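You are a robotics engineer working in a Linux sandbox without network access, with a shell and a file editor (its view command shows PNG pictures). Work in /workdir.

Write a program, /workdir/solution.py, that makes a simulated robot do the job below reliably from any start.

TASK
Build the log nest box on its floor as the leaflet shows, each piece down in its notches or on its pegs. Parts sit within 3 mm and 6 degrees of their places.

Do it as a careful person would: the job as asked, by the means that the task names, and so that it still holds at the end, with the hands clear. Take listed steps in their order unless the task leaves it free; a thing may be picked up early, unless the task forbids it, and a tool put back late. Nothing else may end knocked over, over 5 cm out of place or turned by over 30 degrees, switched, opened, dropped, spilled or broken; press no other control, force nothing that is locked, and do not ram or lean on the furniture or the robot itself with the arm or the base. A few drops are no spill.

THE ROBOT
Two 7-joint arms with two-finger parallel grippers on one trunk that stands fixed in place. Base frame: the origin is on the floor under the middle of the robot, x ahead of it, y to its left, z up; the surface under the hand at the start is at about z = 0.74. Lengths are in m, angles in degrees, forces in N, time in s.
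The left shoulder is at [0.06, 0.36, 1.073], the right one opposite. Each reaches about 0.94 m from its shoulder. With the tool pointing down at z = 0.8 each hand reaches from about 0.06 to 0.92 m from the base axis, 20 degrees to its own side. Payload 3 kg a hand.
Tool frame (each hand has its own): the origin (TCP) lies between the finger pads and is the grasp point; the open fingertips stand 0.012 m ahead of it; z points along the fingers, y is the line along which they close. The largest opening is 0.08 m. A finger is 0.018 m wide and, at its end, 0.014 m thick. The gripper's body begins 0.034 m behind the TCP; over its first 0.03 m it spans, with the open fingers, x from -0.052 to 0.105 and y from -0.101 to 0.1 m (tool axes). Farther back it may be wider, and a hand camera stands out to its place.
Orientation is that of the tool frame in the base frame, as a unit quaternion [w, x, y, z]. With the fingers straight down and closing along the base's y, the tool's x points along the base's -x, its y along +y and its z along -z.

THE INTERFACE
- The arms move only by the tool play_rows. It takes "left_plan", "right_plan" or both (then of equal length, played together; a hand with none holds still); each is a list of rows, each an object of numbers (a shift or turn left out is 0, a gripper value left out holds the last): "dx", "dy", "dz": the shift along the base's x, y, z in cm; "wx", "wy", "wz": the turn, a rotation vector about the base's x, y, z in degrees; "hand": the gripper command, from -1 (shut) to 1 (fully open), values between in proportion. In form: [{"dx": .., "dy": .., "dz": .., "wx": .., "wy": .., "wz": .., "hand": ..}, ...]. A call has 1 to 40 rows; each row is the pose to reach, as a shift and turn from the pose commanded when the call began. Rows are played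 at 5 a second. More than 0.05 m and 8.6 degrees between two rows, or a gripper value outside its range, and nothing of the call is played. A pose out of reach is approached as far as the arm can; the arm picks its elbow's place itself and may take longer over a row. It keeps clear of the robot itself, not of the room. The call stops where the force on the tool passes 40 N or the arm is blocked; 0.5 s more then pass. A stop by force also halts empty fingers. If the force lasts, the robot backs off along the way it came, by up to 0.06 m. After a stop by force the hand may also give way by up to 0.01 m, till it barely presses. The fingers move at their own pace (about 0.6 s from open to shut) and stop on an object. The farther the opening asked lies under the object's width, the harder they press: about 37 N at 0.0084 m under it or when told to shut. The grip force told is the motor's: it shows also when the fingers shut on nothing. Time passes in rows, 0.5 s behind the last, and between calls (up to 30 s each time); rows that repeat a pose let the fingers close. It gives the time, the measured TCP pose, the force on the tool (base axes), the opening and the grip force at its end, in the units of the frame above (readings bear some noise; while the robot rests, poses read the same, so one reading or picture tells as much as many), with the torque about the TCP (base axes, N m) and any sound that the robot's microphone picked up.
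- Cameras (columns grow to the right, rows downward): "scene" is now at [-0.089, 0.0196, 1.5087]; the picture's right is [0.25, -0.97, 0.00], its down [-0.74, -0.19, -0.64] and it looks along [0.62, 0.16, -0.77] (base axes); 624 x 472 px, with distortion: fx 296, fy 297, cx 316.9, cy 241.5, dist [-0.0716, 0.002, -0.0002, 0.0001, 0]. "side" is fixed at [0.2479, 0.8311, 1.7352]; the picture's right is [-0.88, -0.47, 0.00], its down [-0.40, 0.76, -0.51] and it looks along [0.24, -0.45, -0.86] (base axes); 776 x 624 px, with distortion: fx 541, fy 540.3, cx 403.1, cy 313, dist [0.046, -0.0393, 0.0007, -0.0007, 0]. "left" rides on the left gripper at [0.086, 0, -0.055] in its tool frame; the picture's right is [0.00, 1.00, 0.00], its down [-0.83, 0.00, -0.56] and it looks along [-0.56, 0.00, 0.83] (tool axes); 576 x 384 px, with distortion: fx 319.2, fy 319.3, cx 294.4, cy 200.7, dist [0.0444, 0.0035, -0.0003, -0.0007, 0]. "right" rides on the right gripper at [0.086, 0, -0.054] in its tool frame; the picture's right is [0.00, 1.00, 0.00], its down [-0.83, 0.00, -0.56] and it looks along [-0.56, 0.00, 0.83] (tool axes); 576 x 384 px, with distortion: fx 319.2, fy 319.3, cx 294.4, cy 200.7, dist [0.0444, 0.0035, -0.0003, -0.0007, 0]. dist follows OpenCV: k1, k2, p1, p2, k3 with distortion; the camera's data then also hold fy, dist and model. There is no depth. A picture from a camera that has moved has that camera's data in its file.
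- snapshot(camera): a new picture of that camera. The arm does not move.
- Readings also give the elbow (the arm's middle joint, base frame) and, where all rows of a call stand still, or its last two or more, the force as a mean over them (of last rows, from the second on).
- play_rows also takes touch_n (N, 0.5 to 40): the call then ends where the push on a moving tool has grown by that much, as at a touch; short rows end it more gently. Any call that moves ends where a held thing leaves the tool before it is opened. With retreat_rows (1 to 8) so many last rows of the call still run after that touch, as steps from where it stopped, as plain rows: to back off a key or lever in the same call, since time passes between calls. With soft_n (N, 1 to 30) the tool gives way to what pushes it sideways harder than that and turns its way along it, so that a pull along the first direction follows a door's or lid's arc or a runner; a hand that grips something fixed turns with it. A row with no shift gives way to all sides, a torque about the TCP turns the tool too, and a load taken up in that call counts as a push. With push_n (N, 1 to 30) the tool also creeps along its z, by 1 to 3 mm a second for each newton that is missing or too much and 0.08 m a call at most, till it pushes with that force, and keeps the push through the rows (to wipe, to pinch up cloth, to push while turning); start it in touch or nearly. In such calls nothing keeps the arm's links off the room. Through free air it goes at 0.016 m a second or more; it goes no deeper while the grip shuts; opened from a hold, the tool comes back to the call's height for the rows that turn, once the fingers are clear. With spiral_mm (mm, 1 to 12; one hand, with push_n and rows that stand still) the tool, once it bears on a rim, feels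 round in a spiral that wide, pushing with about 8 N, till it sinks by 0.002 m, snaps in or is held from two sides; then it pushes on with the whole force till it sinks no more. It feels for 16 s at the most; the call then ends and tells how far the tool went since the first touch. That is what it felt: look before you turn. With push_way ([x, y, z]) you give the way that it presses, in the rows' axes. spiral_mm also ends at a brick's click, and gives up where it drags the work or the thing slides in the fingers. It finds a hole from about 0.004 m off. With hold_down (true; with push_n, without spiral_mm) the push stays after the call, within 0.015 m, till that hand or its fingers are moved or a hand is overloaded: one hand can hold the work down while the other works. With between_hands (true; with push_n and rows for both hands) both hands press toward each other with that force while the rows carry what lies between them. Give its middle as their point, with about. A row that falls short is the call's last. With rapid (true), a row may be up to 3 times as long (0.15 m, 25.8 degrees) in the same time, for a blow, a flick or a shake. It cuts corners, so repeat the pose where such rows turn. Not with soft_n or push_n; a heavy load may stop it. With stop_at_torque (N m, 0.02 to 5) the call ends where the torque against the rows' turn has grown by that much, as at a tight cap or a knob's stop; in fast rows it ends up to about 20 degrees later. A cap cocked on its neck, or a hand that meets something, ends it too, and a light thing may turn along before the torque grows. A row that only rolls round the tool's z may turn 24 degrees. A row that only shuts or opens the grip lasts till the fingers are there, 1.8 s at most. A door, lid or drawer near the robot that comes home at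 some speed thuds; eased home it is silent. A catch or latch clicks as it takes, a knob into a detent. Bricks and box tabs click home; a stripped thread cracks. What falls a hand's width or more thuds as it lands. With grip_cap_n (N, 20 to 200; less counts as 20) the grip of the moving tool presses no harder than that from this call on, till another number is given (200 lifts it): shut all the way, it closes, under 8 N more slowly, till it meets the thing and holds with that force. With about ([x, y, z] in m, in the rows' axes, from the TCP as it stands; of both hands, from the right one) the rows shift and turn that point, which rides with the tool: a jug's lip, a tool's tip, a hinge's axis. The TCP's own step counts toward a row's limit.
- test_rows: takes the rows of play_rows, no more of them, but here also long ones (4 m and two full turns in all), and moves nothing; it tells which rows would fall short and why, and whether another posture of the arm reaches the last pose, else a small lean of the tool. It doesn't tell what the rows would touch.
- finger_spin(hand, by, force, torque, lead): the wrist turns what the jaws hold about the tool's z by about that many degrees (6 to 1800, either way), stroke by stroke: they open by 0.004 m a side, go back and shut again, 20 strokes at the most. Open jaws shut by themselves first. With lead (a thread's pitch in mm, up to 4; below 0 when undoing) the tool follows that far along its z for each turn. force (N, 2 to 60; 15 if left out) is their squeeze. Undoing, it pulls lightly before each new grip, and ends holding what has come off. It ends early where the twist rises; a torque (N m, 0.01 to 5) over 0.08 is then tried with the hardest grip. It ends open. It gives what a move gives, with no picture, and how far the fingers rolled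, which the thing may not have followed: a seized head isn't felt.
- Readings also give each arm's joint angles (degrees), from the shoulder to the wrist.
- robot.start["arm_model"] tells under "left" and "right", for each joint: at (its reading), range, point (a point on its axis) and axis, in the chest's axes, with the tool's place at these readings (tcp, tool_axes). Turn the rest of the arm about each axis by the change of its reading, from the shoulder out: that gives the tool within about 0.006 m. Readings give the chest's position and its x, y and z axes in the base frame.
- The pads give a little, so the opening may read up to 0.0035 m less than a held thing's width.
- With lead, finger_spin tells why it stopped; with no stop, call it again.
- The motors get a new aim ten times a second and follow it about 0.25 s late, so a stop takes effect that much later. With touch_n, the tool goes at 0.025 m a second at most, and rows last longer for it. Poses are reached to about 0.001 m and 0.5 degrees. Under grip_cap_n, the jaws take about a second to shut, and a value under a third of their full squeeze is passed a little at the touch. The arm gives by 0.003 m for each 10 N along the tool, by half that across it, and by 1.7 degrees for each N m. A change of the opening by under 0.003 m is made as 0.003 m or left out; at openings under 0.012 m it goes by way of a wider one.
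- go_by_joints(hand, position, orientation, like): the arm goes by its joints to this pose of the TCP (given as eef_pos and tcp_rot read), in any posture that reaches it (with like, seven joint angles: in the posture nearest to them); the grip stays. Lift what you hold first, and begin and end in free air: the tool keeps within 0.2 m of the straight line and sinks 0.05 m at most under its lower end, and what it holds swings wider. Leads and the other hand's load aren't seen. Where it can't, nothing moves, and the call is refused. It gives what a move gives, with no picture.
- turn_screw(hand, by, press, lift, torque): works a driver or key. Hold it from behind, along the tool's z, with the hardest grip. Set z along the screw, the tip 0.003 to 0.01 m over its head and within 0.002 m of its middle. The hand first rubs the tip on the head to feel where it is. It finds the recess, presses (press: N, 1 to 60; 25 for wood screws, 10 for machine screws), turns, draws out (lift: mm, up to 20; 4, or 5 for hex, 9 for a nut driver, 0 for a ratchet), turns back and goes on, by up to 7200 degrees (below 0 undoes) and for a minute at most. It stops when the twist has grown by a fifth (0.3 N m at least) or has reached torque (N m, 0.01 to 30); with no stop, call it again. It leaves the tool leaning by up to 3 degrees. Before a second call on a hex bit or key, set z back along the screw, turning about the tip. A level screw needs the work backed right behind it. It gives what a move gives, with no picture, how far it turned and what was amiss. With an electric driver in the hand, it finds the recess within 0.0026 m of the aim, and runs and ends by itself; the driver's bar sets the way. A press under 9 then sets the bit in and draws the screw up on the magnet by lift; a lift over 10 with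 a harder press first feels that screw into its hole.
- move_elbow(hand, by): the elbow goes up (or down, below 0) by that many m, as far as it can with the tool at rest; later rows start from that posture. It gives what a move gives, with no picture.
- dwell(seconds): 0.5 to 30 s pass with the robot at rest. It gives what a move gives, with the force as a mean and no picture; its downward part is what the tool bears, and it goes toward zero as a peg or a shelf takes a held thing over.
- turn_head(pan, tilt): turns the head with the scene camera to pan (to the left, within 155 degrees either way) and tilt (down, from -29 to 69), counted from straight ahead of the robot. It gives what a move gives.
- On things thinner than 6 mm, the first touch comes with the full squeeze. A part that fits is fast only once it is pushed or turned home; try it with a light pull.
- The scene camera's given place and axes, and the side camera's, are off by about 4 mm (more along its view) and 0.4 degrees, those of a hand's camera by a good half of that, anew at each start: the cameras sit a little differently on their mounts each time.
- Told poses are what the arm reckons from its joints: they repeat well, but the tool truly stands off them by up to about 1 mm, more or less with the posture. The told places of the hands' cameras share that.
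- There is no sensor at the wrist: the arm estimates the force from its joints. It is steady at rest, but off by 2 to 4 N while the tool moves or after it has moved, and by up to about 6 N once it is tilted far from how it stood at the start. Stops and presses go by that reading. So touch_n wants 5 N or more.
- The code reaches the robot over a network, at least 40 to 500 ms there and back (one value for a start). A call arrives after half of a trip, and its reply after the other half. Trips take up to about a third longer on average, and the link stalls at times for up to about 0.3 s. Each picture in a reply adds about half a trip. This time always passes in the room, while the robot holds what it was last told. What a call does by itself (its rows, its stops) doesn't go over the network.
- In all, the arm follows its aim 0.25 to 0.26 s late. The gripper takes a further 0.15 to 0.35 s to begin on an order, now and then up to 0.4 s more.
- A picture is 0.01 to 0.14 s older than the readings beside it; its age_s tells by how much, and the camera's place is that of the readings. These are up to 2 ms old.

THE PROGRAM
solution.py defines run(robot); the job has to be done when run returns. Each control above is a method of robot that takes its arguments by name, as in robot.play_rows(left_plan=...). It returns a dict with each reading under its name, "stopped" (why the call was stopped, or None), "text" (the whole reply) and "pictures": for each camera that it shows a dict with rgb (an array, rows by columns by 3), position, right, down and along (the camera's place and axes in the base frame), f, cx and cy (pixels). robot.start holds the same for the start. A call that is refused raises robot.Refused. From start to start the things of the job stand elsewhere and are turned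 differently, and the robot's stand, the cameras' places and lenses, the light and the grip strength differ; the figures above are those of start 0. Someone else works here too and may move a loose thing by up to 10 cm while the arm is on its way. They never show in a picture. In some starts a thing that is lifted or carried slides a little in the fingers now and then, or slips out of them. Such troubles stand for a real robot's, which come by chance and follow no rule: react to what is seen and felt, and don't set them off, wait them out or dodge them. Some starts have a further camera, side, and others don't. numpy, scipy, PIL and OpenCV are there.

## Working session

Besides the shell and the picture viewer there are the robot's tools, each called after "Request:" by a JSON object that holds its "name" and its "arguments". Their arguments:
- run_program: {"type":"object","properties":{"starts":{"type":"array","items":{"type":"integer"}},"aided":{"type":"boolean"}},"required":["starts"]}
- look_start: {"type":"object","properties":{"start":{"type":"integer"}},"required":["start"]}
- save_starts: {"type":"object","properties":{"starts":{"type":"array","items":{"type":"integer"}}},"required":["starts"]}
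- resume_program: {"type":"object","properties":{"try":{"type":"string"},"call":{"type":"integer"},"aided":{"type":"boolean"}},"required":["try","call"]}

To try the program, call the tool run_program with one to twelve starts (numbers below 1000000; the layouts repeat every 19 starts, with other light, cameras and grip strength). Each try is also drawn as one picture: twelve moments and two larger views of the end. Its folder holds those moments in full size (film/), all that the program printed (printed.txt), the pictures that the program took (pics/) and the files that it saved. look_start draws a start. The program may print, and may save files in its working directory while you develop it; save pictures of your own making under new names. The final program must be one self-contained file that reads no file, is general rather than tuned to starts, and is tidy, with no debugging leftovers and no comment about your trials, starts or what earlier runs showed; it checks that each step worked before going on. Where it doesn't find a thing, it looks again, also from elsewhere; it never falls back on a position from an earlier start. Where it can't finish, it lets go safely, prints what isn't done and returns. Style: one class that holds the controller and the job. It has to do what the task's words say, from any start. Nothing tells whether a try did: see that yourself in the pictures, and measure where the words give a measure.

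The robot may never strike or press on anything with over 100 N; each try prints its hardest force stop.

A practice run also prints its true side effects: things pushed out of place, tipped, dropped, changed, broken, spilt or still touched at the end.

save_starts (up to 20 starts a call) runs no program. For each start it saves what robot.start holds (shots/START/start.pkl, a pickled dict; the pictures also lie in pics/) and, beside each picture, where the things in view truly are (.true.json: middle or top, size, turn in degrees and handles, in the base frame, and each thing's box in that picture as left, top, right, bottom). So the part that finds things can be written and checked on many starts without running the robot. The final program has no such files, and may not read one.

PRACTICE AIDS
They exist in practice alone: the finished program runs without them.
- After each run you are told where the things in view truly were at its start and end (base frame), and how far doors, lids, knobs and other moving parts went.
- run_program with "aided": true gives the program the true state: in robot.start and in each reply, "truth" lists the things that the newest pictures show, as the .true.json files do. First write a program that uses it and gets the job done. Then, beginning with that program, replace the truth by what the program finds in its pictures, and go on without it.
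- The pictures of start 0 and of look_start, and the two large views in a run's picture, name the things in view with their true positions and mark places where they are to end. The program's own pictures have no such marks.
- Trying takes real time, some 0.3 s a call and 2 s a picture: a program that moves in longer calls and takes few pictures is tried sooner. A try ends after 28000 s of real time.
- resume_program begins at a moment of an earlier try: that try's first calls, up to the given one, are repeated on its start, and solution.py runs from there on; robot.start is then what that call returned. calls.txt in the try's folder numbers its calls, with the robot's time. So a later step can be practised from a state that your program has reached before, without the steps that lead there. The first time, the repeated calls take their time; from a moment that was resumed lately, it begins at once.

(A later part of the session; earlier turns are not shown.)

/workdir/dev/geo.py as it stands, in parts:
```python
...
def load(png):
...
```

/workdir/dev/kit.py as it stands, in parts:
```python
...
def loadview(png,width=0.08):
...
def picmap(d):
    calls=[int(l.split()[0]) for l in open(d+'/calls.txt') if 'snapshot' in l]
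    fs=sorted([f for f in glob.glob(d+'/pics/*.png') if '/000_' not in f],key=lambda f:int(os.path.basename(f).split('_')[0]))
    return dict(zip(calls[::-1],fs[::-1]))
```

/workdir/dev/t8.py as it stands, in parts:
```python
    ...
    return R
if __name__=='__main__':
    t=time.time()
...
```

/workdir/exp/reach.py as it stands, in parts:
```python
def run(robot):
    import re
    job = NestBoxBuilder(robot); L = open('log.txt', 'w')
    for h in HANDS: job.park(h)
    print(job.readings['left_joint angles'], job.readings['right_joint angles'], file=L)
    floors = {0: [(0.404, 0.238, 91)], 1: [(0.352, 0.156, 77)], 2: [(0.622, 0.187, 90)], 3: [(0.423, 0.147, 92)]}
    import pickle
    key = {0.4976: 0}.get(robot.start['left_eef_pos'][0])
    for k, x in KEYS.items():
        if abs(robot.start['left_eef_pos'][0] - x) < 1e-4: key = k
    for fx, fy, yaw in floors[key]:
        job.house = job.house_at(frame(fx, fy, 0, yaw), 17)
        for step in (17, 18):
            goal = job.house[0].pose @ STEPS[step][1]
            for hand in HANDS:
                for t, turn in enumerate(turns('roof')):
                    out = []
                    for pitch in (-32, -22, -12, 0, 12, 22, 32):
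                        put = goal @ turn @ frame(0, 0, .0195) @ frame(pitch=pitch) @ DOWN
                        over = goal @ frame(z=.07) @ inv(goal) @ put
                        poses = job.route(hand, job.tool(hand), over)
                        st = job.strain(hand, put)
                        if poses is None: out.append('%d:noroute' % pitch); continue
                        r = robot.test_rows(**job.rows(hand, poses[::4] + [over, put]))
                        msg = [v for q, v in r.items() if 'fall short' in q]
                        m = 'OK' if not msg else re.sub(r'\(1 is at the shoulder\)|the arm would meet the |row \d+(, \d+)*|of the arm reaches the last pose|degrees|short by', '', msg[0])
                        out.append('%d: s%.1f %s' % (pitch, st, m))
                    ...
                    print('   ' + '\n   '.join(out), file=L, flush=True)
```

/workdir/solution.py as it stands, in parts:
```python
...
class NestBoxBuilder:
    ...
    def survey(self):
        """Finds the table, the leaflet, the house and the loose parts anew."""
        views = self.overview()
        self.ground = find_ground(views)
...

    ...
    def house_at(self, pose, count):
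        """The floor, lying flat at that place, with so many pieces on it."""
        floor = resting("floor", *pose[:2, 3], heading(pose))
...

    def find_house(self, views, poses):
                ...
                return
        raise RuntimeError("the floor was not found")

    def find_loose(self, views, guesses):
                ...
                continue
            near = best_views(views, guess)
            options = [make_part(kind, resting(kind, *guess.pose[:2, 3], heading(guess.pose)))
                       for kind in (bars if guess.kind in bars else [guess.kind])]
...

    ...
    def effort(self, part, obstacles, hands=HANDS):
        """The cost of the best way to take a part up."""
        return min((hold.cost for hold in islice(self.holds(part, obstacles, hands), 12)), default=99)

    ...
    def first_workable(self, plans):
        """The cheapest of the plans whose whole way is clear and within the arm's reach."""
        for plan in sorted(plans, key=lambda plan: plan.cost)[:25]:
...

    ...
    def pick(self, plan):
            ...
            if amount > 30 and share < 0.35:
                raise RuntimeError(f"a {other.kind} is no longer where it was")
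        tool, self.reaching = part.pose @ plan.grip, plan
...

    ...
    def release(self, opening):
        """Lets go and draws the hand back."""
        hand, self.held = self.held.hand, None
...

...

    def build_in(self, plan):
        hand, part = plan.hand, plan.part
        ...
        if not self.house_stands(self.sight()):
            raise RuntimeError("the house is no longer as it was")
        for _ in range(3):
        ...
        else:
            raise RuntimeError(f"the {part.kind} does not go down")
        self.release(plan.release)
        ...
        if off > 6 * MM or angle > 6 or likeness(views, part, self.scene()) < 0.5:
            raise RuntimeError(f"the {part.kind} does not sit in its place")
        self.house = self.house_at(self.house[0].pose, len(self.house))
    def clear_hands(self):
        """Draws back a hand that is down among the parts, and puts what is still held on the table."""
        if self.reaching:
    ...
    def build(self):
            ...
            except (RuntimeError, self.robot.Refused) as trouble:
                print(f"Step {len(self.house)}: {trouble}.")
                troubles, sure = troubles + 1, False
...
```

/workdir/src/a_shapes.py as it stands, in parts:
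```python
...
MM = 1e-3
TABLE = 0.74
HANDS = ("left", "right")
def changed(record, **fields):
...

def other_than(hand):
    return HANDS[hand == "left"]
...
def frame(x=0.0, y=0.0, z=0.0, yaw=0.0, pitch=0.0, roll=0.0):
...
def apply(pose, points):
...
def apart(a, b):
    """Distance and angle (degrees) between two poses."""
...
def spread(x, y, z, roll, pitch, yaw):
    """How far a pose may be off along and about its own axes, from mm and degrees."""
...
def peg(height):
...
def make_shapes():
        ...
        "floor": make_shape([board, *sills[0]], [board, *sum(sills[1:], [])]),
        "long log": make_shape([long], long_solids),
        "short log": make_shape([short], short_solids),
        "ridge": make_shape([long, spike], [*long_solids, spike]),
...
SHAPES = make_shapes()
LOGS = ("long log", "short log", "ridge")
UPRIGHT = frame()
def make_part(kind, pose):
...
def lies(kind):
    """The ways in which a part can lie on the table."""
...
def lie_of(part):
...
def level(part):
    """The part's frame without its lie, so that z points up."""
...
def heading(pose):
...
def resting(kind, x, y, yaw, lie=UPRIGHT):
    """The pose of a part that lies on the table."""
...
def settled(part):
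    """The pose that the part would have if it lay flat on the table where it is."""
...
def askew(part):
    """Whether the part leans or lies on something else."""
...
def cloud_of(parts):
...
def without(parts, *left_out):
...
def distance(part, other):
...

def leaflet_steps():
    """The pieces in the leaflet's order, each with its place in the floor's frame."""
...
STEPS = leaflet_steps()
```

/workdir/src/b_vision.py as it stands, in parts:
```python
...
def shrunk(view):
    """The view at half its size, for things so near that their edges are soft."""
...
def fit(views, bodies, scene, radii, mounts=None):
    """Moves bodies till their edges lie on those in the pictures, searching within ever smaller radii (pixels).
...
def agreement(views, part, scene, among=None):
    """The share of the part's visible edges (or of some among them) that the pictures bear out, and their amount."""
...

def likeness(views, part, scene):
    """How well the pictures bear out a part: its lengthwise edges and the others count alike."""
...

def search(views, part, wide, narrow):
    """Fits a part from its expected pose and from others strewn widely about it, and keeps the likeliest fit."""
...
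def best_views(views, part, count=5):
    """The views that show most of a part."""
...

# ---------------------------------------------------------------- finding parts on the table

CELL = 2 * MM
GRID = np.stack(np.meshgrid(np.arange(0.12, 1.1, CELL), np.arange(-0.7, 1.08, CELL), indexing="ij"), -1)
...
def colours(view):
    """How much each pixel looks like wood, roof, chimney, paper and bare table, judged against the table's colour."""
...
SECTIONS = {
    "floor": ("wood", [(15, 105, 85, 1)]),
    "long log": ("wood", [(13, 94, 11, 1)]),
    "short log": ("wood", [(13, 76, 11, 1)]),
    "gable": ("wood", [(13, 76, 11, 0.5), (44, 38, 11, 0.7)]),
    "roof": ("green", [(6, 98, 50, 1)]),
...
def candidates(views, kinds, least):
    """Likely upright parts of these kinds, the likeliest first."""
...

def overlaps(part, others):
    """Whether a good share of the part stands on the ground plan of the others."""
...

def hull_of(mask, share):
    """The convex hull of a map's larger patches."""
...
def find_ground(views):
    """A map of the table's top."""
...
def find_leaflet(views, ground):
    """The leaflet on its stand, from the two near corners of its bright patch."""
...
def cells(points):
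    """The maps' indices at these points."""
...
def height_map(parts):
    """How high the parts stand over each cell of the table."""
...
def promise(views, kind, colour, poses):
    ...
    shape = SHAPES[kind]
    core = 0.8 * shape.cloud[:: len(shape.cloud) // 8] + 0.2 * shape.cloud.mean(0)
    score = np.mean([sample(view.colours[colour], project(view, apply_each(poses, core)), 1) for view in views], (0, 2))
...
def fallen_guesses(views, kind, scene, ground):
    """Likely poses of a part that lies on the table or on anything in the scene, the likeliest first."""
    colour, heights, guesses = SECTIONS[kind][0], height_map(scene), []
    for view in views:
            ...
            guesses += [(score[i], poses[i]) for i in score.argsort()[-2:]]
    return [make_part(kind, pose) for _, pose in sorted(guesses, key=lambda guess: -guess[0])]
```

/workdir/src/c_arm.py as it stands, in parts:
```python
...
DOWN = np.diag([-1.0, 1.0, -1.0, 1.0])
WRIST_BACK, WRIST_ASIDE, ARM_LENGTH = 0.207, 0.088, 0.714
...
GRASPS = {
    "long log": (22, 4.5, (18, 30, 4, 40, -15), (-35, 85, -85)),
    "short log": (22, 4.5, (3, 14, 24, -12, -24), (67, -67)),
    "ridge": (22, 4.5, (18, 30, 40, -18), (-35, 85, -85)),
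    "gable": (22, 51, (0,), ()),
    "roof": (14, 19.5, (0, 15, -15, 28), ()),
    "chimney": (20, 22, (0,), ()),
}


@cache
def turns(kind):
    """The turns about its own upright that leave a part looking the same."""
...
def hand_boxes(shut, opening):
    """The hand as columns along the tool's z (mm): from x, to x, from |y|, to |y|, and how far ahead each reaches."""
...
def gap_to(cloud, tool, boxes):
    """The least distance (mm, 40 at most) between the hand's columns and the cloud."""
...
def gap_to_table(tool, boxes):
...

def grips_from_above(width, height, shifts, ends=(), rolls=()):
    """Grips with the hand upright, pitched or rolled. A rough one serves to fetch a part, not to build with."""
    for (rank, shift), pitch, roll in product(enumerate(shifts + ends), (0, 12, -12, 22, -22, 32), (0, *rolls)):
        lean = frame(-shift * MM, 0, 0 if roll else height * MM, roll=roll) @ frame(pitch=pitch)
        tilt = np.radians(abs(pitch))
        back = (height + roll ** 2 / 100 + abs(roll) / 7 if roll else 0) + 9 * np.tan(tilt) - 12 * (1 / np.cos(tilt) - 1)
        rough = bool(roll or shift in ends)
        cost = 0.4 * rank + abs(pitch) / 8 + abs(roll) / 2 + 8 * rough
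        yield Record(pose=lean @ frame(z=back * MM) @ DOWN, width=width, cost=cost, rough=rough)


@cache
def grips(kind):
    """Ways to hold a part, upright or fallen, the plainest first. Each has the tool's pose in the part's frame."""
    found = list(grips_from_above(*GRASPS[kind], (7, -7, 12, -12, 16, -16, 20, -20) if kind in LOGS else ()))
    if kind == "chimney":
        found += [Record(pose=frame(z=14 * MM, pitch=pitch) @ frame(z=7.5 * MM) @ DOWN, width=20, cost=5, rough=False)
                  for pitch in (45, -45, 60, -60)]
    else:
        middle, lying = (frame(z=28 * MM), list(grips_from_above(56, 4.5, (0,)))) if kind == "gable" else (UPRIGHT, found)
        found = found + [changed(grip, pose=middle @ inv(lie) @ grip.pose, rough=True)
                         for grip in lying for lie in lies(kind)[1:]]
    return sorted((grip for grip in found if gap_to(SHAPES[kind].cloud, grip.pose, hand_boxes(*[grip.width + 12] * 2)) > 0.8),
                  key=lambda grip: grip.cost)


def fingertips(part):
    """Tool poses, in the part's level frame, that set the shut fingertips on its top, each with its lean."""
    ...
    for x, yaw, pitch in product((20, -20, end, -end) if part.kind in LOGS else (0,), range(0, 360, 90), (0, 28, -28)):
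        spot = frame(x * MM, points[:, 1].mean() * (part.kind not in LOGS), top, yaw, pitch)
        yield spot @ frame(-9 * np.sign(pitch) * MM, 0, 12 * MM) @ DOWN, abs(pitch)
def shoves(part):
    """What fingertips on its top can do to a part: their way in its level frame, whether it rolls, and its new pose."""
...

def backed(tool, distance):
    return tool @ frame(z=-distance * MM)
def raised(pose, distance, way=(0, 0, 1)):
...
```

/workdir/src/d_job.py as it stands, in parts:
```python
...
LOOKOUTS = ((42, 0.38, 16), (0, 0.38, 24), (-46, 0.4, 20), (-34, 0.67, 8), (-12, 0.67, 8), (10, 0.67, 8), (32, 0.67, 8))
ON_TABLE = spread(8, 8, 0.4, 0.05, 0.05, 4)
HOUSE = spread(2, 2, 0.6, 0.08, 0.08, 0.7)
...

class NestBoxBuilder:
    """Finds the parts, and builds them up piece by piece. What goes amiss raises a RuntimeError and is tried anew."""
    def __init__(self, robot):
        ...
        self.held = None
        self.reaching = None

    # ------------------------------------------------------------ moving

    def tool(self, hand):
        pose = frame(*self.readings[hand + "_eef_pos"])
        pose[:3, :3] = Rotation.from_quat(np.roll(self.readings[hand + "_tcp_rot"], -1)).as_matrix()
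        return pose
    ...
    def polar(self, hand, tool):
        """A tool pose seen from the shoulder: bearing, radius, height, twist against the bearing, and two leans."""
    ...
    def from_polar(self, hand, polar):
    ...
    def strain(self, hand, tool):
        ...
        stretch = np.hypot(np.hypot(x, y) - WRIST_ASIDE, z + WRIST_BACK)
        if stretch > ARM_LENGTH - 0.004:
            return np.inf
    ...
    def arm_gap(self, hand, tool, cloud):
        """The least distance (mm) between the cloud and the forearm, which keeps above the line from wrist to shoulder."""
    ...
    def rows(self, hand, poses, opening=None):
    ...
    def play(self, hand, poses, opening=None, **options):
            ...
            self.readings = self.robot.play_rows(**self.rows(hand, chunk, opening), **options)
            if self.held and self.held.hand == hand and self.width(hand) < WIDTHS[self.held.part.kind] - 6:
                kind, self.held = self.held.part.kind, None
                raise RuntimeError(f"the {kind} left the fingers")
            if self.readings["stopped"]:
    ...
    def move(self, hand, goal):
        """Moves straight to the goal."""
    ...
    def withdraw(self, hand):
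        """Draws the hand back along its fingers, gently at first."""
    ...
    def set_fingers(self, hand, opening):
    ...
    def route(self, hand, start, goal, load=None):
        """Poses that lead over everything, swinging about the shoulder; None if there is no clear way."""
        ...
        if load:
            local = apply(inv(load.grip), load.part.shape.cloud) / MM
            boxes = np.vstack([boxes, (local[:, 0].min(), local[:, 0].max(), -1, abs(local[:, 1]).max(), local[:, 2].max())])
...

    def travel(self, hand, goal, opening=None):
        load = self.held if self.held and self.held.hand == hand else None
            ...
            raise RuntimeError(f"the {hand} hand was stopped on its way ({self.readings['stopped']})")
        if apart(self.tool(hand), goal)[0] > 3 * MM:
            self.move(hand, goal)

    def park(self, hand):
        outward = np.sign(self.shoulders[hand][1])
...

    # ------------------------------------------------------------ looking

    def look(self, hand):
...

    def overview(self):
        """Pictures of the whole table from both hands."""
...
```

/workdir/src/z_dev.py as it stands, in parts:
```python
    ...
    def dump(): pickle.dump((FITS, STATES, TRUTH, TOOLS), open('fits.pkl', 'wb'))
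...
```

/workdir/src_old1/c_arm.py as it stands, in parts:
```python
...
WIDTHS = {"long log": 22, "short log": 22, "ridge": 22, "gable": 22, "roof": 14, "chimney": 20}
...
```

```bash
cd /workdir; python3 - <<'EOF'
p='src/c_arm.py'; s=open(p).read()
old=s[s.index('def grips_from_above'):s.index('def fingertips')]
new='''def grips_from_above(width, height, shifts, ends=(), rolls=()):
    """Grips with the hand upright, pitched or rolled. A rough one serves to fetch a part, not to build with."""
    for (rank, shift), pitch, roll in product(enumerate(shifts + ends), (0, 12, -12, 22, -22, 32), (0, *rolls)):
        lean = frame(-shift * MM, 0, 0 if roll else height * MM, roll=roll) @ frame(pitch=pitch)
        tilt = np.radians(abs(pitch))
        back = (height + roll ** 2 / 100 + abs(roll) / 7 if roll else 0) + 9 * np.tan(tilt) - 12 * (1 / np.cos(tilt) - 1)
        rough = bool(roll or shift in ends)
        cost = 0.4 * rank + abs(pitch) / 8 + abs(roll) / 2 + 8 * rough
        yield Record(pose=lean @ frame(z=back * MM) @ DOWN, width=width, cost=cost, rough=rough)


@cache
def grips(kind, rough=False):
    """Ways to hold a part, upright or fallen, the plainest first. Each has the tool's pose in the part's frame."""
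    found = list(grips_from_above(*GRASPS[kind], (7, -7, 12, -12, 16, -16, 20, -20) if kind in LOGS else ()))
    if kind == "chimney":
        found += [Record(pose=frame(z=14 * MM, pitch=pitch) @ frame(z=7.5 * MM) @ DOWN, width=20, cost=5, rough=False)
                  for pitch in (45, -45, 60, -60)]
    else:
        middle, lying = (frame(z=28 * MM), list(grips_from_above(56, 4.5, (0,)))) if kind == "gable" else (UPRIGHT, found)
        found = found + [changed(grip, pose=middle @ inv(lie) @ grip.pose, rough=True)
                         for grip in lying for lie in lies(kind)[1:]]
    return [changed(grip, hand=hand) for grip in cheapest(found) if rough or not grip.rough
            if gap_to(SHAPES[kind].cloud, grip.pose, hand_boxes(grip.width + 12, grip.width + 12)) > 0.8 for hand in HANDS]


'''
s=s.replace(old,new).replace("points[:, 1].mean() * (part.kind not in LOGS)","points[:, 1].mean()")
s=s.replace('''    "chimney": (20, 22, (0,), ()),
}
''','''    "chimney": (20, 22, (0,), ()),
}
# how the second hand takes a gable over from the hand that found it lying flat
SECOND_GRIP = frame(55 * MM, 0, 18 * MM, pitch=45) @ DOWN
''')
s=s.replace('''def backed(''','''def meeting(grip):
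    """Where a gable is handed over: before the chest, with each hand leaning in from its own side."""
    first, second = grip.pose[:3, 2], SECOND_GRIP[:3, 2]
    left, up = (second - first) * (1 if grip.hand == "left" else -1), -first - second
    pose = np.eye(4)
    pose[:3, :3] = [axis / norm(axis) for axis in (np.cross(left, up), left, up)]
    return frame(0.46, 0, TABLE + 0.32, pitch=-25) @ pose


def backed(''')
open(p,'w').write(s)

p='src/a_shapes.py'; s=open(p).read()
s=s.replace('''def other_than''','''def cheapest(records, count=None):
    return sorted(records, key=lambda record: record.cost)[:count]


def other_than''')
s=s.replace('''def leaflet_steps''','''def core_of(shape):
    """Points a little way under a shape's surface."""
    return 0.8 * shape.cloud + 0.2 * shape.cloud.mean(0)


def clashes(part, others):
    """Whether a good share of the part lies within the others."""
    core = apply(part.pose, core_of(part.shape)[::3])
    inside = np.zeros(len(core), bool)
    for other in others:
        for solid in other.shape.solids if distance(part, other) < 0.4 else ():
            inside |= (apply(inv(other.pose), core) @ solid[:, :3].T + solid[:, 3] < 0).all(1)
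    return inside.mean() > 0.15


def leaflet_steps''')
open(p,'w').write(s)

p='src/b_vision.py'; s=open(p).read()
s=s.replace(s[s.index('def overlaps'):s.index('def hull_of')],'')
s=s.replace("core = 0.8 * shape.cloud[:: len(shape.cloud) // 8] + 0.2 * shape.cloud.mean(0)","core = core_of(shape)[:: len(shape.cloud) // 8]")
s=s.replace('''def search(''','''def peg_likeness(views, pose, scene):
    """How well the pictures bear out the ridge's peg on a long log at that pose."""
    ridge = make_part("ridge", pose)
    return agreement(best_views(views, ridge), ridge, scene, ridge.shape.points[:, 2] > 12.5 * MM)[0]


def search(''')
open(p,'w').write(s)

p='src/d_job.py'; s=open(p).read()
old=s[s.index('ON_TABLE = '):s.index('class NestBoxBuilder')]
s=s.replace(old,'''WAITING_JOINTS = [-20, -21, -20, 136, -6, 80, 6]
PATIENCE = 16
ON_TABLE = spread(8, 8, 0.4, 0.05, 0.05, 4)
ANYHOW = spread(8, 8, 6, 15, 5, 5)
HOUSE = spread(2, 2, 0.6, 0.08, 0.08, 0.7)
IN_HAND = spread(5, 0.4, 2, 0.7, 3, 0.4)
SLIDE = spread(4, 0.4, 2.5, 0.5, 3, 0.4)
IN_PLACE = spread(2, 2, 3, 2, 2, 1.5)


def leeway(part):
    """How far a loose part may be from where it was last seen."""
    return IN_PLACE if askew(part) else np.kron(np.eye(2), abs(lie_of(part)[:3, :3].T)) @ ON_TABLE


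''')
s=s.replace('''        self.reaching = None

    # ---''','''        self.reaching = None
        self.mishaps = []

    # ---''')
s=s.replace("        if stretch > ARM_LENGTH - 0.004:","        if not 0.2 < stretch < ARM_LENGTH - 0.004:")
s=s.replace('''            if self.held and self.held.hand == hand and self.width(hand) < WIDTHS[self.held.part.kind] - 6:
                kind, self.held = self.held.part.kind, None
''','''            if self.held and self.width(self.held.hand) < self.held.width - 6:
                self.mishaps.append(self.tool(self.held.hand)[:3, 3])
                kind, self.held = self.held.part.kind, None
''')
old=s[s.index('    def park('):s.index('    # ------------------------------------------------------------ looking')]
s=s.replace(old,'''    def wound_up(self, hand):
        """Whether the shoulder's first and third joints have turned against each other."""
        joints = self.readings[hand + "_joint angles"]
        return abs(joints[0] - joints[2]) > 45

    def lookout(self, hand, bearing, radius, lean):
        return self.from_polar(hand, (bearing * np.sign(self.shoulders[hand][1]), radius, TABLE + 0.34, 0, 0, lean))

    def park(self, hand):
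        goal = self.lookout(hand, *LOOKOUTS[0])
        if apart(self.tool(hand), goal)[0] > 0.01:
            self.travel(hand, goal, 80, exact=False)
        if self.wound_up(hand):
            orientation = np.roll(Rotation.from_matrix(goal[:3, :3]).as_quat(), 1).tolist()
            self.readings = self.robot.go_by_joints(hand=hand, position=goal[:3, 3].tolist(), orientation=orientation,
                                                    like=WAITING_JOINTS)

''')
s=s.replace("def travel(self, hand, goal, opening=None):","def travel(self, hand, goal, opening=None, exact=True):")
s=s.replace('''        if apart(self.tool(hand), goal)[0] > 3 * MM:
            self.move(hand, goal)''','''        if exact and apart(self.tool(hand), goal)[0] > 3 * MM:
            self.move(hand, goal)''')
old=s[s.index('    def overview'):]
s=s.replace(old,'''    def look_from(self, hand, poses):
        self.park(other_than(hand))
        views = []
        for pose in poses:
            self.travel(hand, pose, 80, exact=False)
            views.append(self.look(hand))
            views[-1].colours = colours(views[-1])
        return views

    def overview(self):
        """Pictures of the whole table from both hands."""
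        return [view for hand in HANDS for view in self.look_from(hand, [self.lookout(hand, *at) for at in LOOKOUTS])]

    def close_views(self, hand, spot):
        """Pictures of a spot from two sides, or of the nearest spot that the hand can get over."""
        bearing, radius = self.polar(hand, frame(*spot[:2]))[:2]
        height, cloud = cloud_of(self.house)[:, 2].max() + 0.12, cloud_of(self.scene())
        over = self.from_polar(hand, (bearing, np.clip(radius, 0.36, 0.68), height, 0, 0, 0))[:3, 3]
        poses = [frame(*over, bearing + yaw, 8) @ DOWN for yaw in (-80, 80)]
        return self.look_from(hand, [pose for pose in poses if self.berth(hand, pose, 80, cloud)[0] < 3])

''')
open(p,'w').write(s)
EOF
cat > src/e_job.py <<'EOF'
    def survey(self):
        """Finds the table, the leaflet, the house and the loose parts anew."""
        views = self.overview()
        self.ground = find_ground(views)
        self.fixtures = [find_leaflet(views, self.ground)]
        guesses = [part for part in candidates(views, SECTIONS, 0.45) if self.ground[cells(part.pose[:3, 3])]]
        first = not self.house
        if first:
            likeliest = []
            for part in guesses:
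                if len(likeliest) < 14 and not clashes(part, likeliest):
                    likeliest.append(part)
            fit(views, [([part], ON_TABLE) for part in likeliest], self.fixtures, (6, 5, 4, 3, 2, 2), self.mounts)
        self.loose = []
        self.find_house(views, [part.pose for part in guesses if part.kind == "floor"])
        self.find_loose(views, [part for part in guesses if part.kind != "floor"])
        if first:
            self.calibrate(views)
        self.find_missing(views)
        for count in range(1, len(self.house))[-2:]:
            if not self.sits(views, self.house[count]):
                del self.house[count:]
                self.find_missing(views)
                break
        self.find_ridge(views)

    def calibrate(self, views):
        """Finds how each camera truly sits on its hand."""
        for hand in HANDS[::-1]:
            middle = self.shoulders[hand][:2] * [1, 0.6] + [0.42, 0]
            spots = [part.pose[:2, 3] for part in self.house + self.loose]
            views += self.close_views(hand, min(spots, key=lambda spot: norm(spot - middle)))
        bodies = [([part], leeway(part)) for part in self.house + self.loose]
        fit(views, bodies, self.scene(), (8, 5, 3, 2, 2, 2), self.mounts)

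    def house_at(self, pose, count):
        """The floor, lying flat at that place, with so many pieces on it."""
        floor = resting("floor", *pose[:2, 3], heading(pose))
        return [make_part("floor", floor)] + [make_part(kind, floor @ place) for kind, place in STEPS[:count]]

    def pieces_to_come(self):
        return self.house_at(self.house[0].pose, len(STEPS))[len(self.house):]

    def find_house(self, views, poses):
        """Finds the house where it stood or at one of the poses, with the next piece if that has come to sit."""
        for pose in [part.pose for part in self.house[:1]] + poses:
            if self.house and pose[:3, 0] @ self.house[0].pose[:3, 0] < 0:
                pose = pose @ frame(yaw=180)
            house = self.house_at(pose, len(self.house[1:]))
            near = best_views(views, house[0])
            fit(near, [(house, ON_TABLE)], house + self.fixtures, (8, 6, 4, 3, 2))
            if likeness(near, house[0], house + self.fixtures) > 0.62:
                self.house = house
                self.house += [piece for piece in self.pieces_to_come()[:1] if self.sits(views, piece)]
                return
        raise RuntimeError("the floor was not found")

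    def sits(self, views, piece):
        """Whether the pictures show a piece of the house in its place."""
        seen, near, scene = changed(piece), best_views(views, piece), without(self.scene(), piece)
        fit(near, [([seen], IN_PLACE)], scene, (5, 4, 3, 2))
        off, angle = apart(seen.pose, piece.pose)
        return off < 2.5 * MM and angle < 5 and likeness(near, seen, scene) > 0.62

    def missing(self):
        """How many parts of each kind are needed and not found yet. The ridge counts as a long log."""
        needed = Counter(piece.kind.replace("ridge", "long log") for piece in self.pieces_to_come())
        return needed - Counter(part.kind for part in self.loose)

    def find_loose(self, views, guesses):
        """Finds the parts that stand on the table, and logs that lie on their sides."""
        bars = [*product(("long log", "short log"), lies("long log")[:2]), ("gable", UPRIGHT)]
        found = []
        for guess in guesses:
            if clashes(guess, self.scene() + found):
                continue
            near = best_views(views, guess)
            options = [make_part(kind, resting(kind, *guess.pose[:2, 3], heading(guess.pose), lie))
                       for kind, lie in (bars if SECTIONS[guess.kind][0] == "wood" else [(guess.kind, UPRIGHT)])]
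            best = likeliest_fit(near, options, leeway, self.scene() + found)
            if best.likeness > 0.72:
                found.append(best)
        for part in sorted(found, key=lambda part: -part.likeness):
            if self.missing()[part.kind]:
                self.loose.append(part)

    def find_missing(self, views):
        """Seeks the missing parts in any pose; failing that, looks closely where things went amiss and at the house."""
        spots = [self.house[0].pose[:3, 3], *self.mishaps[-1:]]
        while self.missing():
            if any([self.find_fallen(views, kind) for kind in self.missing()]):
                continue
            if not spots:
                break
            spot = spots.pop()
            views += self.close_views(min(HANDS, key=lambda hand: norm(self.shoulders[hand] - spot)), spot)

    def find_fallen(self, views, kind):
        """Seeks one more part of that kind, and tells whether it found one."""
        guesses = fallen_guesses(views, kind, self.scene(), self.ground)
        part = likeliest_fit(views, guesses, lambda part: ANYHOW, self.scene())
        if part.likeness < 0.62:
            return False
        if not askew(part):
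            part.pose = settled(part)
            fit(best_views(views, part), [([part], leeway(part))], self.scene(), (4, 3, 2))
        self.loose.append(part)
        return True

    def find_ridge(self, views):
        """Tells the ridge from the long logs by its peg."""
        if any(piece.kind == "ridge" for piece in self.house):
            return
        options = [(peg_likeness(views, pose, without(self.scene(), log)), log, pose)
                   for log in self.loose if log.kind == "long log"
                   for pose in [log.pose, log.pose @ frame(roll=180)][: 1 if lie_of(log) is UPRIGHT else 2]]
        score, log, pose = max(options, key=lambda option: option[0], default=(0, None, None))
        if score > (0.5 if self.missing()["long log"] else 0):
            log.kind, log.shape, log.pose = "ridge", SHAPES["ridge"], pose

    # ------------------------------------------------------------ planning

    def berth(self, hand, tool, width, cloud):
        """What it costs to have the hand there with that width between its fingers, and the opening that suits best."""
        best = (np.inf, None)
        strain = np.inf if tool[2, 2] > -0.45 else max(self.strain(hand, pose) for pose in (tool, backed(tool, 90)))
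        if strain < np.inf and self.arm_gap(hand, tool, cloud) > 0:
            strain += 5 * sum(norm(tool[:3, 3] - spot) < 0.02 for spot in self.mishaps)
            for play in (1.5, 2.5, 3.5, 5, 8):
                boxes = hand_boxes(width, width + 2 * play)
                gap = gap_to(cloud, tool, boxes)
                if gap < 1 or gap_to_table(tool, boxes) < 0.4:
                    break
                best = min(best, (strain + 6 / (gap + 0.5) + 4 / play, width + 2 * play))
        return best

    def holds(self, part, obstacles, ways):
        """How those of the grips that can do so hold the part where it is."""
        cloud = cloud_of([other for other in without(obstacles, part) if distance(other, part) < 0.45])
        for grip, turn in product(ways, turns(part.kind)):
            cost, opening = self.berth(grip.hand, part.pose @ turn @ grip.pose, grip.width, cloud)
            if opening:
                yield Record(grip=grip, pose=part.pose @ turn, opening=opening, berth=cost, cost=grip.cost + cost)

    def effort(self, part, obstacles):
        """The cost of the best way to take a part up."""
        return min((hold.cost for hold in islice(self.holds(part, obstacles, grips(part.kind, True)), 12)), default=99)

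    def make_plan(self, act, part, take, goal, cost=0.0, **more):
        """A plan to take a part by that hold and bring it to the goal; up is the way in which it comes off there."""
        plan = Record(act=act, part=part, hand=take.grip.hand, start=take.pose, grip=take.grip.pose, seat=take.grip.pose,
                      width=take.grip.width, opening=take.opening, release=take.opening, goal=goal, up=(0, 0, 1),
                      cost=take.cost + cost)
        return changed(plan, **more)

    def carries(self, act, part, takes, goal, **more):
        """The plans that bring a part from one of these holds to the goal."""
        ways = {id(take.grip): take.grip for take in takes}.values()
        puts = self.holds(make_part(part.kind, goal), without(self.scene(), part), ways)
        return [self.make_plan(act, part, take, put.pose, put.berth, release=put.opening, **more)
                for put in puts for take in takes if take.grip is put.grip]

    def first_workable(self, plans):
        """The cheapest of the plans whose whole way is clear and within the arm's reach."""
        for plan in cheapest(plans, 25):
            self.park(other_than(plan.hand))
            if self.wound_up(plan.hand) and not self.held:
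                self.park(plan.hand)
            take, put = plan.start @ plan.grip, plan.goal @ plan.grip
            lifted = self.tool(plan.hand) if self.held else backed(take, 90)
            there = self.route(plan.hand, self.tool(plan.hand), lifted)
            across = self.route(plan.hand, lifted, raised(put, 70, plan.up), plan)
            if there and across:
                poses = there[::-5][::-1] + [take] + across[::5] + across[-1:] + [put]
                if not any("fall short" in key for key in self.robot.test_rows(**self.rows(plan.hand, poses))):
                    return plan
        return None

    def room(self, obstacles):
        """A map of how far each cell is from the obstacles and the table's rim."""
        free = cv2.erode(self.ground, np.ones((31, 31))) * (height_map(obstacles) < 2 * MM)
        return cv2.distanceTransform(free.astype(np.uint8), cv2.DIST_L2, 5) * CELL

    def free_spots(self, part, lie, obstacles):
        """Places and headings on the open table for a part, roomy and near ones first."""
        room, wanted = self.room(obstacles), 0.12 if part.kind == "gable" else 0.06
        places, spots = GRID[::12, ::12].reshape(-1, 2), []
        way = norm(places - part.pose[:2, 3], axis=1) + norm(places - self.house[0].pose[:2, 3], axis=1)
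        for yaw in range(0, 180 if lie is UPRIGHT else 360, 30):
            footprint = apply(frame(yaw=yaw) @ lie, part.shape.cloud[::7])[:, :2]
            gap = room[cells(places[:, None] + footprint)].min(1)
            spots += [(way[i] - 15 * min(gap[i], wanted), *places[i], yaw) for i in np.flatnonzero(gap > 0.022)]
        return [spot[1:] for spot in sorted(spots)]

    def plans_aside(self, part, takes, act):
        """Plans that bring a part from these holds to where it can be taken at ease, however far the house has grown."""
        kind, to_come = part.kind, self.pieces_to_come()
        obstacles = without(self.scene(), part) + to_come
        puts = cheapest(self.holds(next(piece for piece in to_come if piece.kind == kind), self.house, grips(kind)))
        usable = [put.grip for put in puts if put.cost < puts[0].cost + 8]
        lie = min(lies(kind), key=lambda lie: (lie @ takes[0].grip.pose)[2, 2])
        plans = []
        for spot in self.free_spots(part, lie, obstacles):
            later = make_part(kind, resting(kind, *spot, lie if kind == "chimney" else UPRIGHT))
            if options := self.carries(act, part, takes, resting(kind, *spot, lie)):
                if any(hold.berth < 2.5 for hold in self.holds(later, obstacles, usable[:12])):
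                    plans.append(options)
            if len(plans) == 6:
                break
        return sum(plans, [])

    def plan_aside(self, part, rough=False):
        takes = cheapest(islice(self.holds(part, self.scene(), grips(part.kind, rough)), 30), 6)
        return takes and self.first_workable(self.plans_aside(part, takes, self.fetch))

    def plan_shove(self, part, wanted):
        """A plan to slide or roll a part with the shut fingertips, to a pose that passes the test and has most room."""
        others = without(self.scene(), part)
        room, cloud, plans = self.room(others), cloud_of(others), []
        before = room[cells(cloud_of([part]))]
        for way, rolls, outcome in shoves(part):
            shift = (outcome - part.pose)[:3, 3]
            after = [room[cells(cloud_of([part]) + share * shift)] for share in (0.5, 1)]
            gain = np.minimum(after[1], 0.1).mean() - np.minimum(before, 0.1).mean()
            if max(np.mean(gaps == 0) for gaps in after) > np.mean(before == 0) + 0.01 or not wanted(outcome, gain):
                continue
            slide = frame(*level(part)[:3, :3] @ way)
            for (tips, lean), hand in product(fingertips(part), HANDS):
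                tool = level(part) @ tips
                cost = max(self.berth(hand, pose, 0, cloud)[0] for pose in (tool, slide @ tool)) + lean / 8 - 200 * gain
                if cost < np.inf and not (rolls and lean):
                    take = Record(grip=Record(hand=hand, pose=inv(part.pose) @ tool, width=0), pose=part.pose, opening=0, cost=cost)
                    plans.append(self.make_plan(self.shove, part, take, slide @ part.pose, rolls=rolls, outcome=outcome))
        return self.first_workable(plans)

    def plan_righting(self, part):
        """A plan that takes a fallen part a step towards standing upright on the table."""
        if askew(part):
            return self.plan_aside(part) or self.plan_aside(part, True)
        if part.kind in LOGS:
            return self.plan_shove(part, lambda outcome, gain: outcome[2, 2] > 0.9)
        plans = []
        for take in self.holds(part, self.scene(), [grip for grip in grips("gable", True) if grip.pose[0, 2] > -0.01]):
            goal, hand = meeting(take.grip), take.grip.hand
            cost = self.strain(hand, goal @ take.grip.pose) + self.strain(other_than(hand), goal @ SECOND_GRIP)
            plans.append(self.make_plan(self.hand_over, part, take, goal, cost, release=76))
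        return self.first_workable(plans)

    def plan_access(self, parts):
        """A plan that moves one of the parts, or what hems it in, to a better place."""
        efforts = [self.effort(part, self.scene()) for part in parts]
        blockers = [other for part, effort in zip(parts, efforts) for other in without(self.loose, *parts)
                    if distance(part, other) < 0.2 and effort > self.effort(part, without(self.scene(), other)) + 4]
        plans = chain((self.plan_aside(part) for part in blockers + parts),
                      (self.plan_aside(part, True) for part in parts + blockers),
                      (self.plan_shove(part, lambda outcome, gain: gain > 0) for part in parts
                       if part.kind != "chimney" and not askew(part)))
        return next(filter(None, plans), None)

    def plan_building(self, parts, piece):
        """A plan that builds one of the parts in as that piece; those near the house go first."""
        plans = []
        for part in parts:
            takes = list(self.holds(part, self.scene(), grips(part.kind)))
            farness = 15 * min(distance(part, self.house[0]), 0.28)
            plans += [changed(plan, cost=plan.cost + farness) for plan in
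                      self.carries(self.build_in, part, takes, piece.pose, up=piece.pose[:3, 2]) if plan.cost < 18]
        return self.first_workable(plans)

    def plan_next(self):
        """The next thing to do: right what has fallen, clear away what the house would hem in, or build."""
        fallen = [part for part in self.loose if askew(part) or (lie_of(part) is not UPRIGHT and part.kind != "chimney")]
        for part in sorted(fallen, key=lambda part: -cloud_of([part])[:, 2].mean()):
            if plan := self.plan_righting(part) or self.plan_access([part]):
                return plan

        piece = self.pieces_to_come()[0]
        standing, grown = without(self.loose, *fallen), self.house + [piece] + self.fixtures
        hemmed = [part for part in standing if distance(part, self.house[0]) < 0.3
                  and self.effort(part, grown) > self.effort(part, self.fixtures) + 3]
        parts = [part for part in hemmed if part.kind == piece.kind][:1] or [part for part in standing if part.kind == piece.kind]
        for part in without(hemmed, *parts):
            if plan := self.plan_aside(part):
                return plan
        if plan := self.plan_building(parts, piece) or self.plan_access(parts):
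            return plan
        raise RuntimeError(f"no hand can get at a {piece.kind}" if parts else f"no {piece.kind} was found")

    # ------------------------------------------------------------ handling

    def confirm(self, hand, part):
        """Looks whether a loose part and its neighbours lie as they should, and corrects the part's pose."""
        views, others = [self.look(hand)], without(self.scene(), part)
        fit(views, [([part], leeway(part))], self.scene(), (12, 8, 5, 3, 2, 2))
        rolled = likeness(views, changed(part, pose=part.pose @ frame(roll=90)), others) if part.kind in LOGS else 0
        if likeness(views, part, others) < max(0.6, rolled - 0.04):
            raise RuntimeError(f"the {part.kind} does not lie as expected")
        for other in without(self.loose, part):
            share, amount = agreement([shrunk(views[0])], other, self.scene())
            if amount > 30 and share < 0.35:
                raise RuntimeError(f"a {other.kind} is no longer where it was")

    def reach(self, hand, tool, opening):
        """Goes along the fingers to the pose, ready to stop at a touch."""
        self.reaching = Record(hand=hand, opening=opening)
        self.play(hand, [backed(tool, way) for way in range(85, -1, -5)], touch_n=8)
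        if apart(self.tool(hand), tool)[0] > 3.5 * MM:
            self.mishaps.append(tool[:3, 3])
            raise RuntimeError(f"the {hand} hand met something")

    def approach(self, plan):
        """Brings the fingers to the plan's part, after a close look at it."""
        plan.part.pose = plan.start
        self.travel(plan.hand, backed(plan.start @ plan.grip, 90), plan.opening)
        self.confirm(plan.hand, plan.part)
        self.reach(plan.hand, plan.part.pose @ plan.grip, plan.opening)

    def squeeze(self, hand, width):
        self.set_fingers(hand, 0)
        if abs(self.width(hand) - width) > 3:
            raise RuntimeError(f"the {hand} fingers did not close on their part")

    def pick(self, plan):
        self.approach(plan)
        self.squeeze(plan.hand, plan.width)
        self.loose, self.held = without(self.loose, plan.part), plan
        self.withdraw(plan.hand)

    def sight(self):
        """Measures how the held part sits in the fingers, and gives the picture."""
        plan = self.held
        views = [self.look(plan.hand)]
        plan.part.pose = self.tool(plan.hand) @ inv(plan.grip)
        if plan.part.kind == "chimney":
            fit(views, [([plan.part], IN_HAND)], [], (16, 10, 6, 4, 3, 2))
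        else:
            search([shrunk(views[0])], plan.part, SLIDE, IN_HAND)
        plan.seat = inv(plan.part.pose) @ self.tool(plan.hand)
        return views

    def sight_house(self):
        """Measures, in one picture, both the held part and where the house stands."""
        views = self.sight()
        self.house = self.house_at(self.house[0].pose, len(self.house) - 1)
        scene = self.scene() + [self.held.part]
        fit(views, [(self.house, HOUSE)], scene, (8, 5, 3, 2, 2))
        shares, amounts = np.transpose([agreement(views, piece, scene) for piece in self.house])
        if shares @ amounts < 0.35 * (amounts.sum() - 20):
            raise RuntimeError("the house is no longer as it was")

    def lower(self, goal, start):
        """Brings the held part down onto the goal by touch, from that height, and tells how many mm it stays short."""
        plan = self.held
        heights = [*range(start, 20, -5), 20, 19, 17, *range(15, 0, -2), -0.3]
        self.reaching = Record(hand=plan.hand, opening=plan.release)
        self.play(plan.hand, [raised(goal, height, plan.up) @ plan.seat for height in heights], touch_n=8)
        return (self.tool(plan.hand) - goal @ plan.seat)[:3, 3] @ plan.up / MM

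    def release(self):
        """Lets go and draws the hand back."""
        plan, self.held = self.held, None
        self.set_fingers(plan.hand, plan.release)
        self.withdraw(plan.hand)

    def set_down(self, plan):
        self.travel(plan.hand, raised(plan.goal, 70) @ plan.seat)
        self.sight()
        self.move(plan.hand, raised(plan.goal, 45) @ plan.seat)
        self.lower(plan.goal, 40)
        self.release()
        plan.part.pose = plan.goal
        self.loose.append(plan.part)
        self.confirm(plan.hand, plan.part)

    def fetch(self, plan):
        self.pick(plan)
        self.set_down(plan)

    def put_away(self):
        """Sets the held part down on the open table."""
        held = self.held
        held.part.pose = self.tool(held.hand) @ inv(held.grip)
        take = Record(grip=Record(hand=held.hand, pose=held.grip, width=held.width), pose=held.part.pose, opening=0, cost=0)
        plan = self.first_workable(self.plans_aside(held.part, [take], self.set_down))
        if not plan:
            raise RuntimeError(f"there is no place to put the {held.part.kind}")
        self.held = plan
        self.set_down(plan)

    def shove(self, plan):
        """Presses lightly on the part's top and drags it; a log that rolls rises over its rounded edge."""
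        self.approach(plan)
        tool, way = plan.part.pose @ plan.grip, (plan.goal - plan.start)[:3, 3]
        self.play(plan.hand, [frame(*way * share) @ raised(tool, 2.7 * plan.rolls * np.sin(np.pi * share) - 2)
                              for share in (0, 0, *np.linspace(0, 1, 13))])
        self.withdraw(plan.hand)
        plan.part.pose = plan.outcome
        self.confirm(plan.hand, plan.part)

    def hand_over(self, plan):
        """Takes a flat gable by its edges; the other hand takes it by its faces and stands it up."""
        other = other_than(plan.hand)
        self.pick(plan)
        self.travel(plan.hand, plan.goal @ plan.grip)
        self.sight()
        tool = plan.part.pose @ SECOND_GRIP
        self.travel(other, backed(tool, 90), 46)
        self.reach(other, tool, 46)
        self.squeeze(other, 22)
        self.release()
        self.held = changed(plan, hand=other, grip=SECOND_GRIP, seat=SECOND_GRIP, width=22, release=38)
        self.put_away()

    def build_in(self, plan):
        hand, part = plan.hand, plan.part
        place = inv(self.house[0].pose) @ plan.goal

        def over(height):
            return raised(self.house[0].pose @ place, height, plan.up) @ plan.seat

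        self.pick(plan)
        self.travel(hand, over(70))
        self.sight_house()
        for height in (22, 32, 22):
            self.move(hand, over(height))
            self.sight_house()
            if self.lower(self.house[0].pose @ place, height - 2) < 3:
                break
        else:
            raise RuntimeError(f"the {part.kind} does not go down")
        self.release()
        views = [self.look(hand)]
        part.pose = self.house[0].pose @ place
        fit(views, [(self.house, HOUSE), ([part], IN_PLACE)], self.scene() + [part], (10, 7, 5, 3, 2, 2))
        off, angle = apart(part.pose, self.house[0].pose @ place)
        if off > 6 * MM or angle > 6 or likeness(views, part, self.scene()) < 0.5:
            raise RuntimeError(f"the {part.kind} does not sit in its place")
        self.house = self.house_at(self.house[0].pose, len(self.house))

    def clear_hands(self):
        """Draws back a hand that is down among the parts, and puts what is still held on the table."""
        if self.reaching:
            if not (self.held and self.held.hand == self.reaching.hand):
                self.set_fingers(self.reaching.hand, self.reaching.opening)
            self.withdraw(self.reaching.hand)
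        if self.held:
            self.put_away()

    # ------------------------------------------------------------ the job

    def build(self):
        """Builds till the house is whole, or till too many tries have brought it no further."""
        patience, best, sure = PATIENCE, 0, False
        while len(self.house) <= len(STEPS) and patience > 0:
            try:
                if sure:
                    plan = self.plan_next()
                    plan.act(plan)
                else:
                    self.clear_hands()
                    self.survey()
                patience, sure = patience - 1, True
            except (RuntimeError, self.robot.Refused) as trouble:
                print(f"Step {len(self.house)}: {trouble}.")
                patience, sure = patience - 1, False
            if len(self.house) > best:
                patience, best, self.mishaps = PATIENCE, len(self.house), []

    def finish(self):
        """Frees and parks both hands, and tells what is not done."""
        try:
            self.clear_hands()
            for hand in HANDS:
                self.park(hand)
        except (RuntimeError, self.robot.Refused) as trouble:
            print(f"While clearing the hands: {trouble}.")
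            if self.held:
                self.held.up, part = (0, 0, 1), self.held.part
                part.pose = self.tool(self.held.hand) @ inv(self.held.seat)
                height = int((cloud_of([part])[:, 2].min() - TABLE) / MM)
                self.lower(raised(part.pose, -height), height)
                self.release()
        left = [kind for kind, _ in STEPS[len(self.house[1:]):]]
        print(f"Not built in: {', '.join(left)}." if left else "The nest box is built.")


def run(robot):
    builder = NestBoxBuilder(robot)
    builder.build()
    builder.finish()
EOF
python3 - <<'EOF'
p='/workdir/src/b_vision.py'; s=open(p).read()
s=s.replace('''# ---------------------------------------------------------------- finding parts on the table''','''def likeliest_fit(views, guesses, leeway, scene):
    """Fits each guess, and gives the one that the pictures bear out best, with its likeness."""
    best = Record(likeness=0)
    for part in guesses:
        near = best_views(views, part)
        fit(near, [([part], leeway(part))], scene, (8, 6, 4, 3, 2))
        part.likeness = likeness(near, part, scene)
        if part.likeness > best.likeness and not clashes(part, scene):
            best = part
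    return best


# ---------------------------------------------------------------- finding parts on the table''')
s=s.replace("sorted(guesses, key=lambda guess: -guess[0])]","sorted(guesses, key=lambda guess: -guess[0])[:80]]")
s=s.replace("colour, heights, guesses = SECTIONS[kind][0], height_map(scene), []","colour, guesses = SECTIONS[kind][0], []\n    heights = height_map(scene)")
open(p,'w').write(s)
p='/workdir/src/e_job.py'; s=open(p).read()
s=s.replace('''            near = best_views(views, guess)
            options''','''            options''').replace("best = likeliest_fit(near, options,","best = likeliest_fit(views, options,")
open(p,'w').write(s)
p='/workdir/src/d_job.py'; s=open(p).read()
s=s.replace("local = apply(inv(load.grip), load.part.shape.cloud)","local = apply(inv(load.seat), load.part.shape.cloud)")
open(p,'w').write(s)
EOF
cat > dev/t4.py <<'EOF'
# offline: identification on saved overviews, then the planner with a fake robot
from kit import *
class Fake:
    def __init__(s,st): s.start=pickle.load(open(f'shots/{st}/start.pkl','rb'))
    def test_rows(s,**k): return {}
def fakepark(job):
    def park(h):
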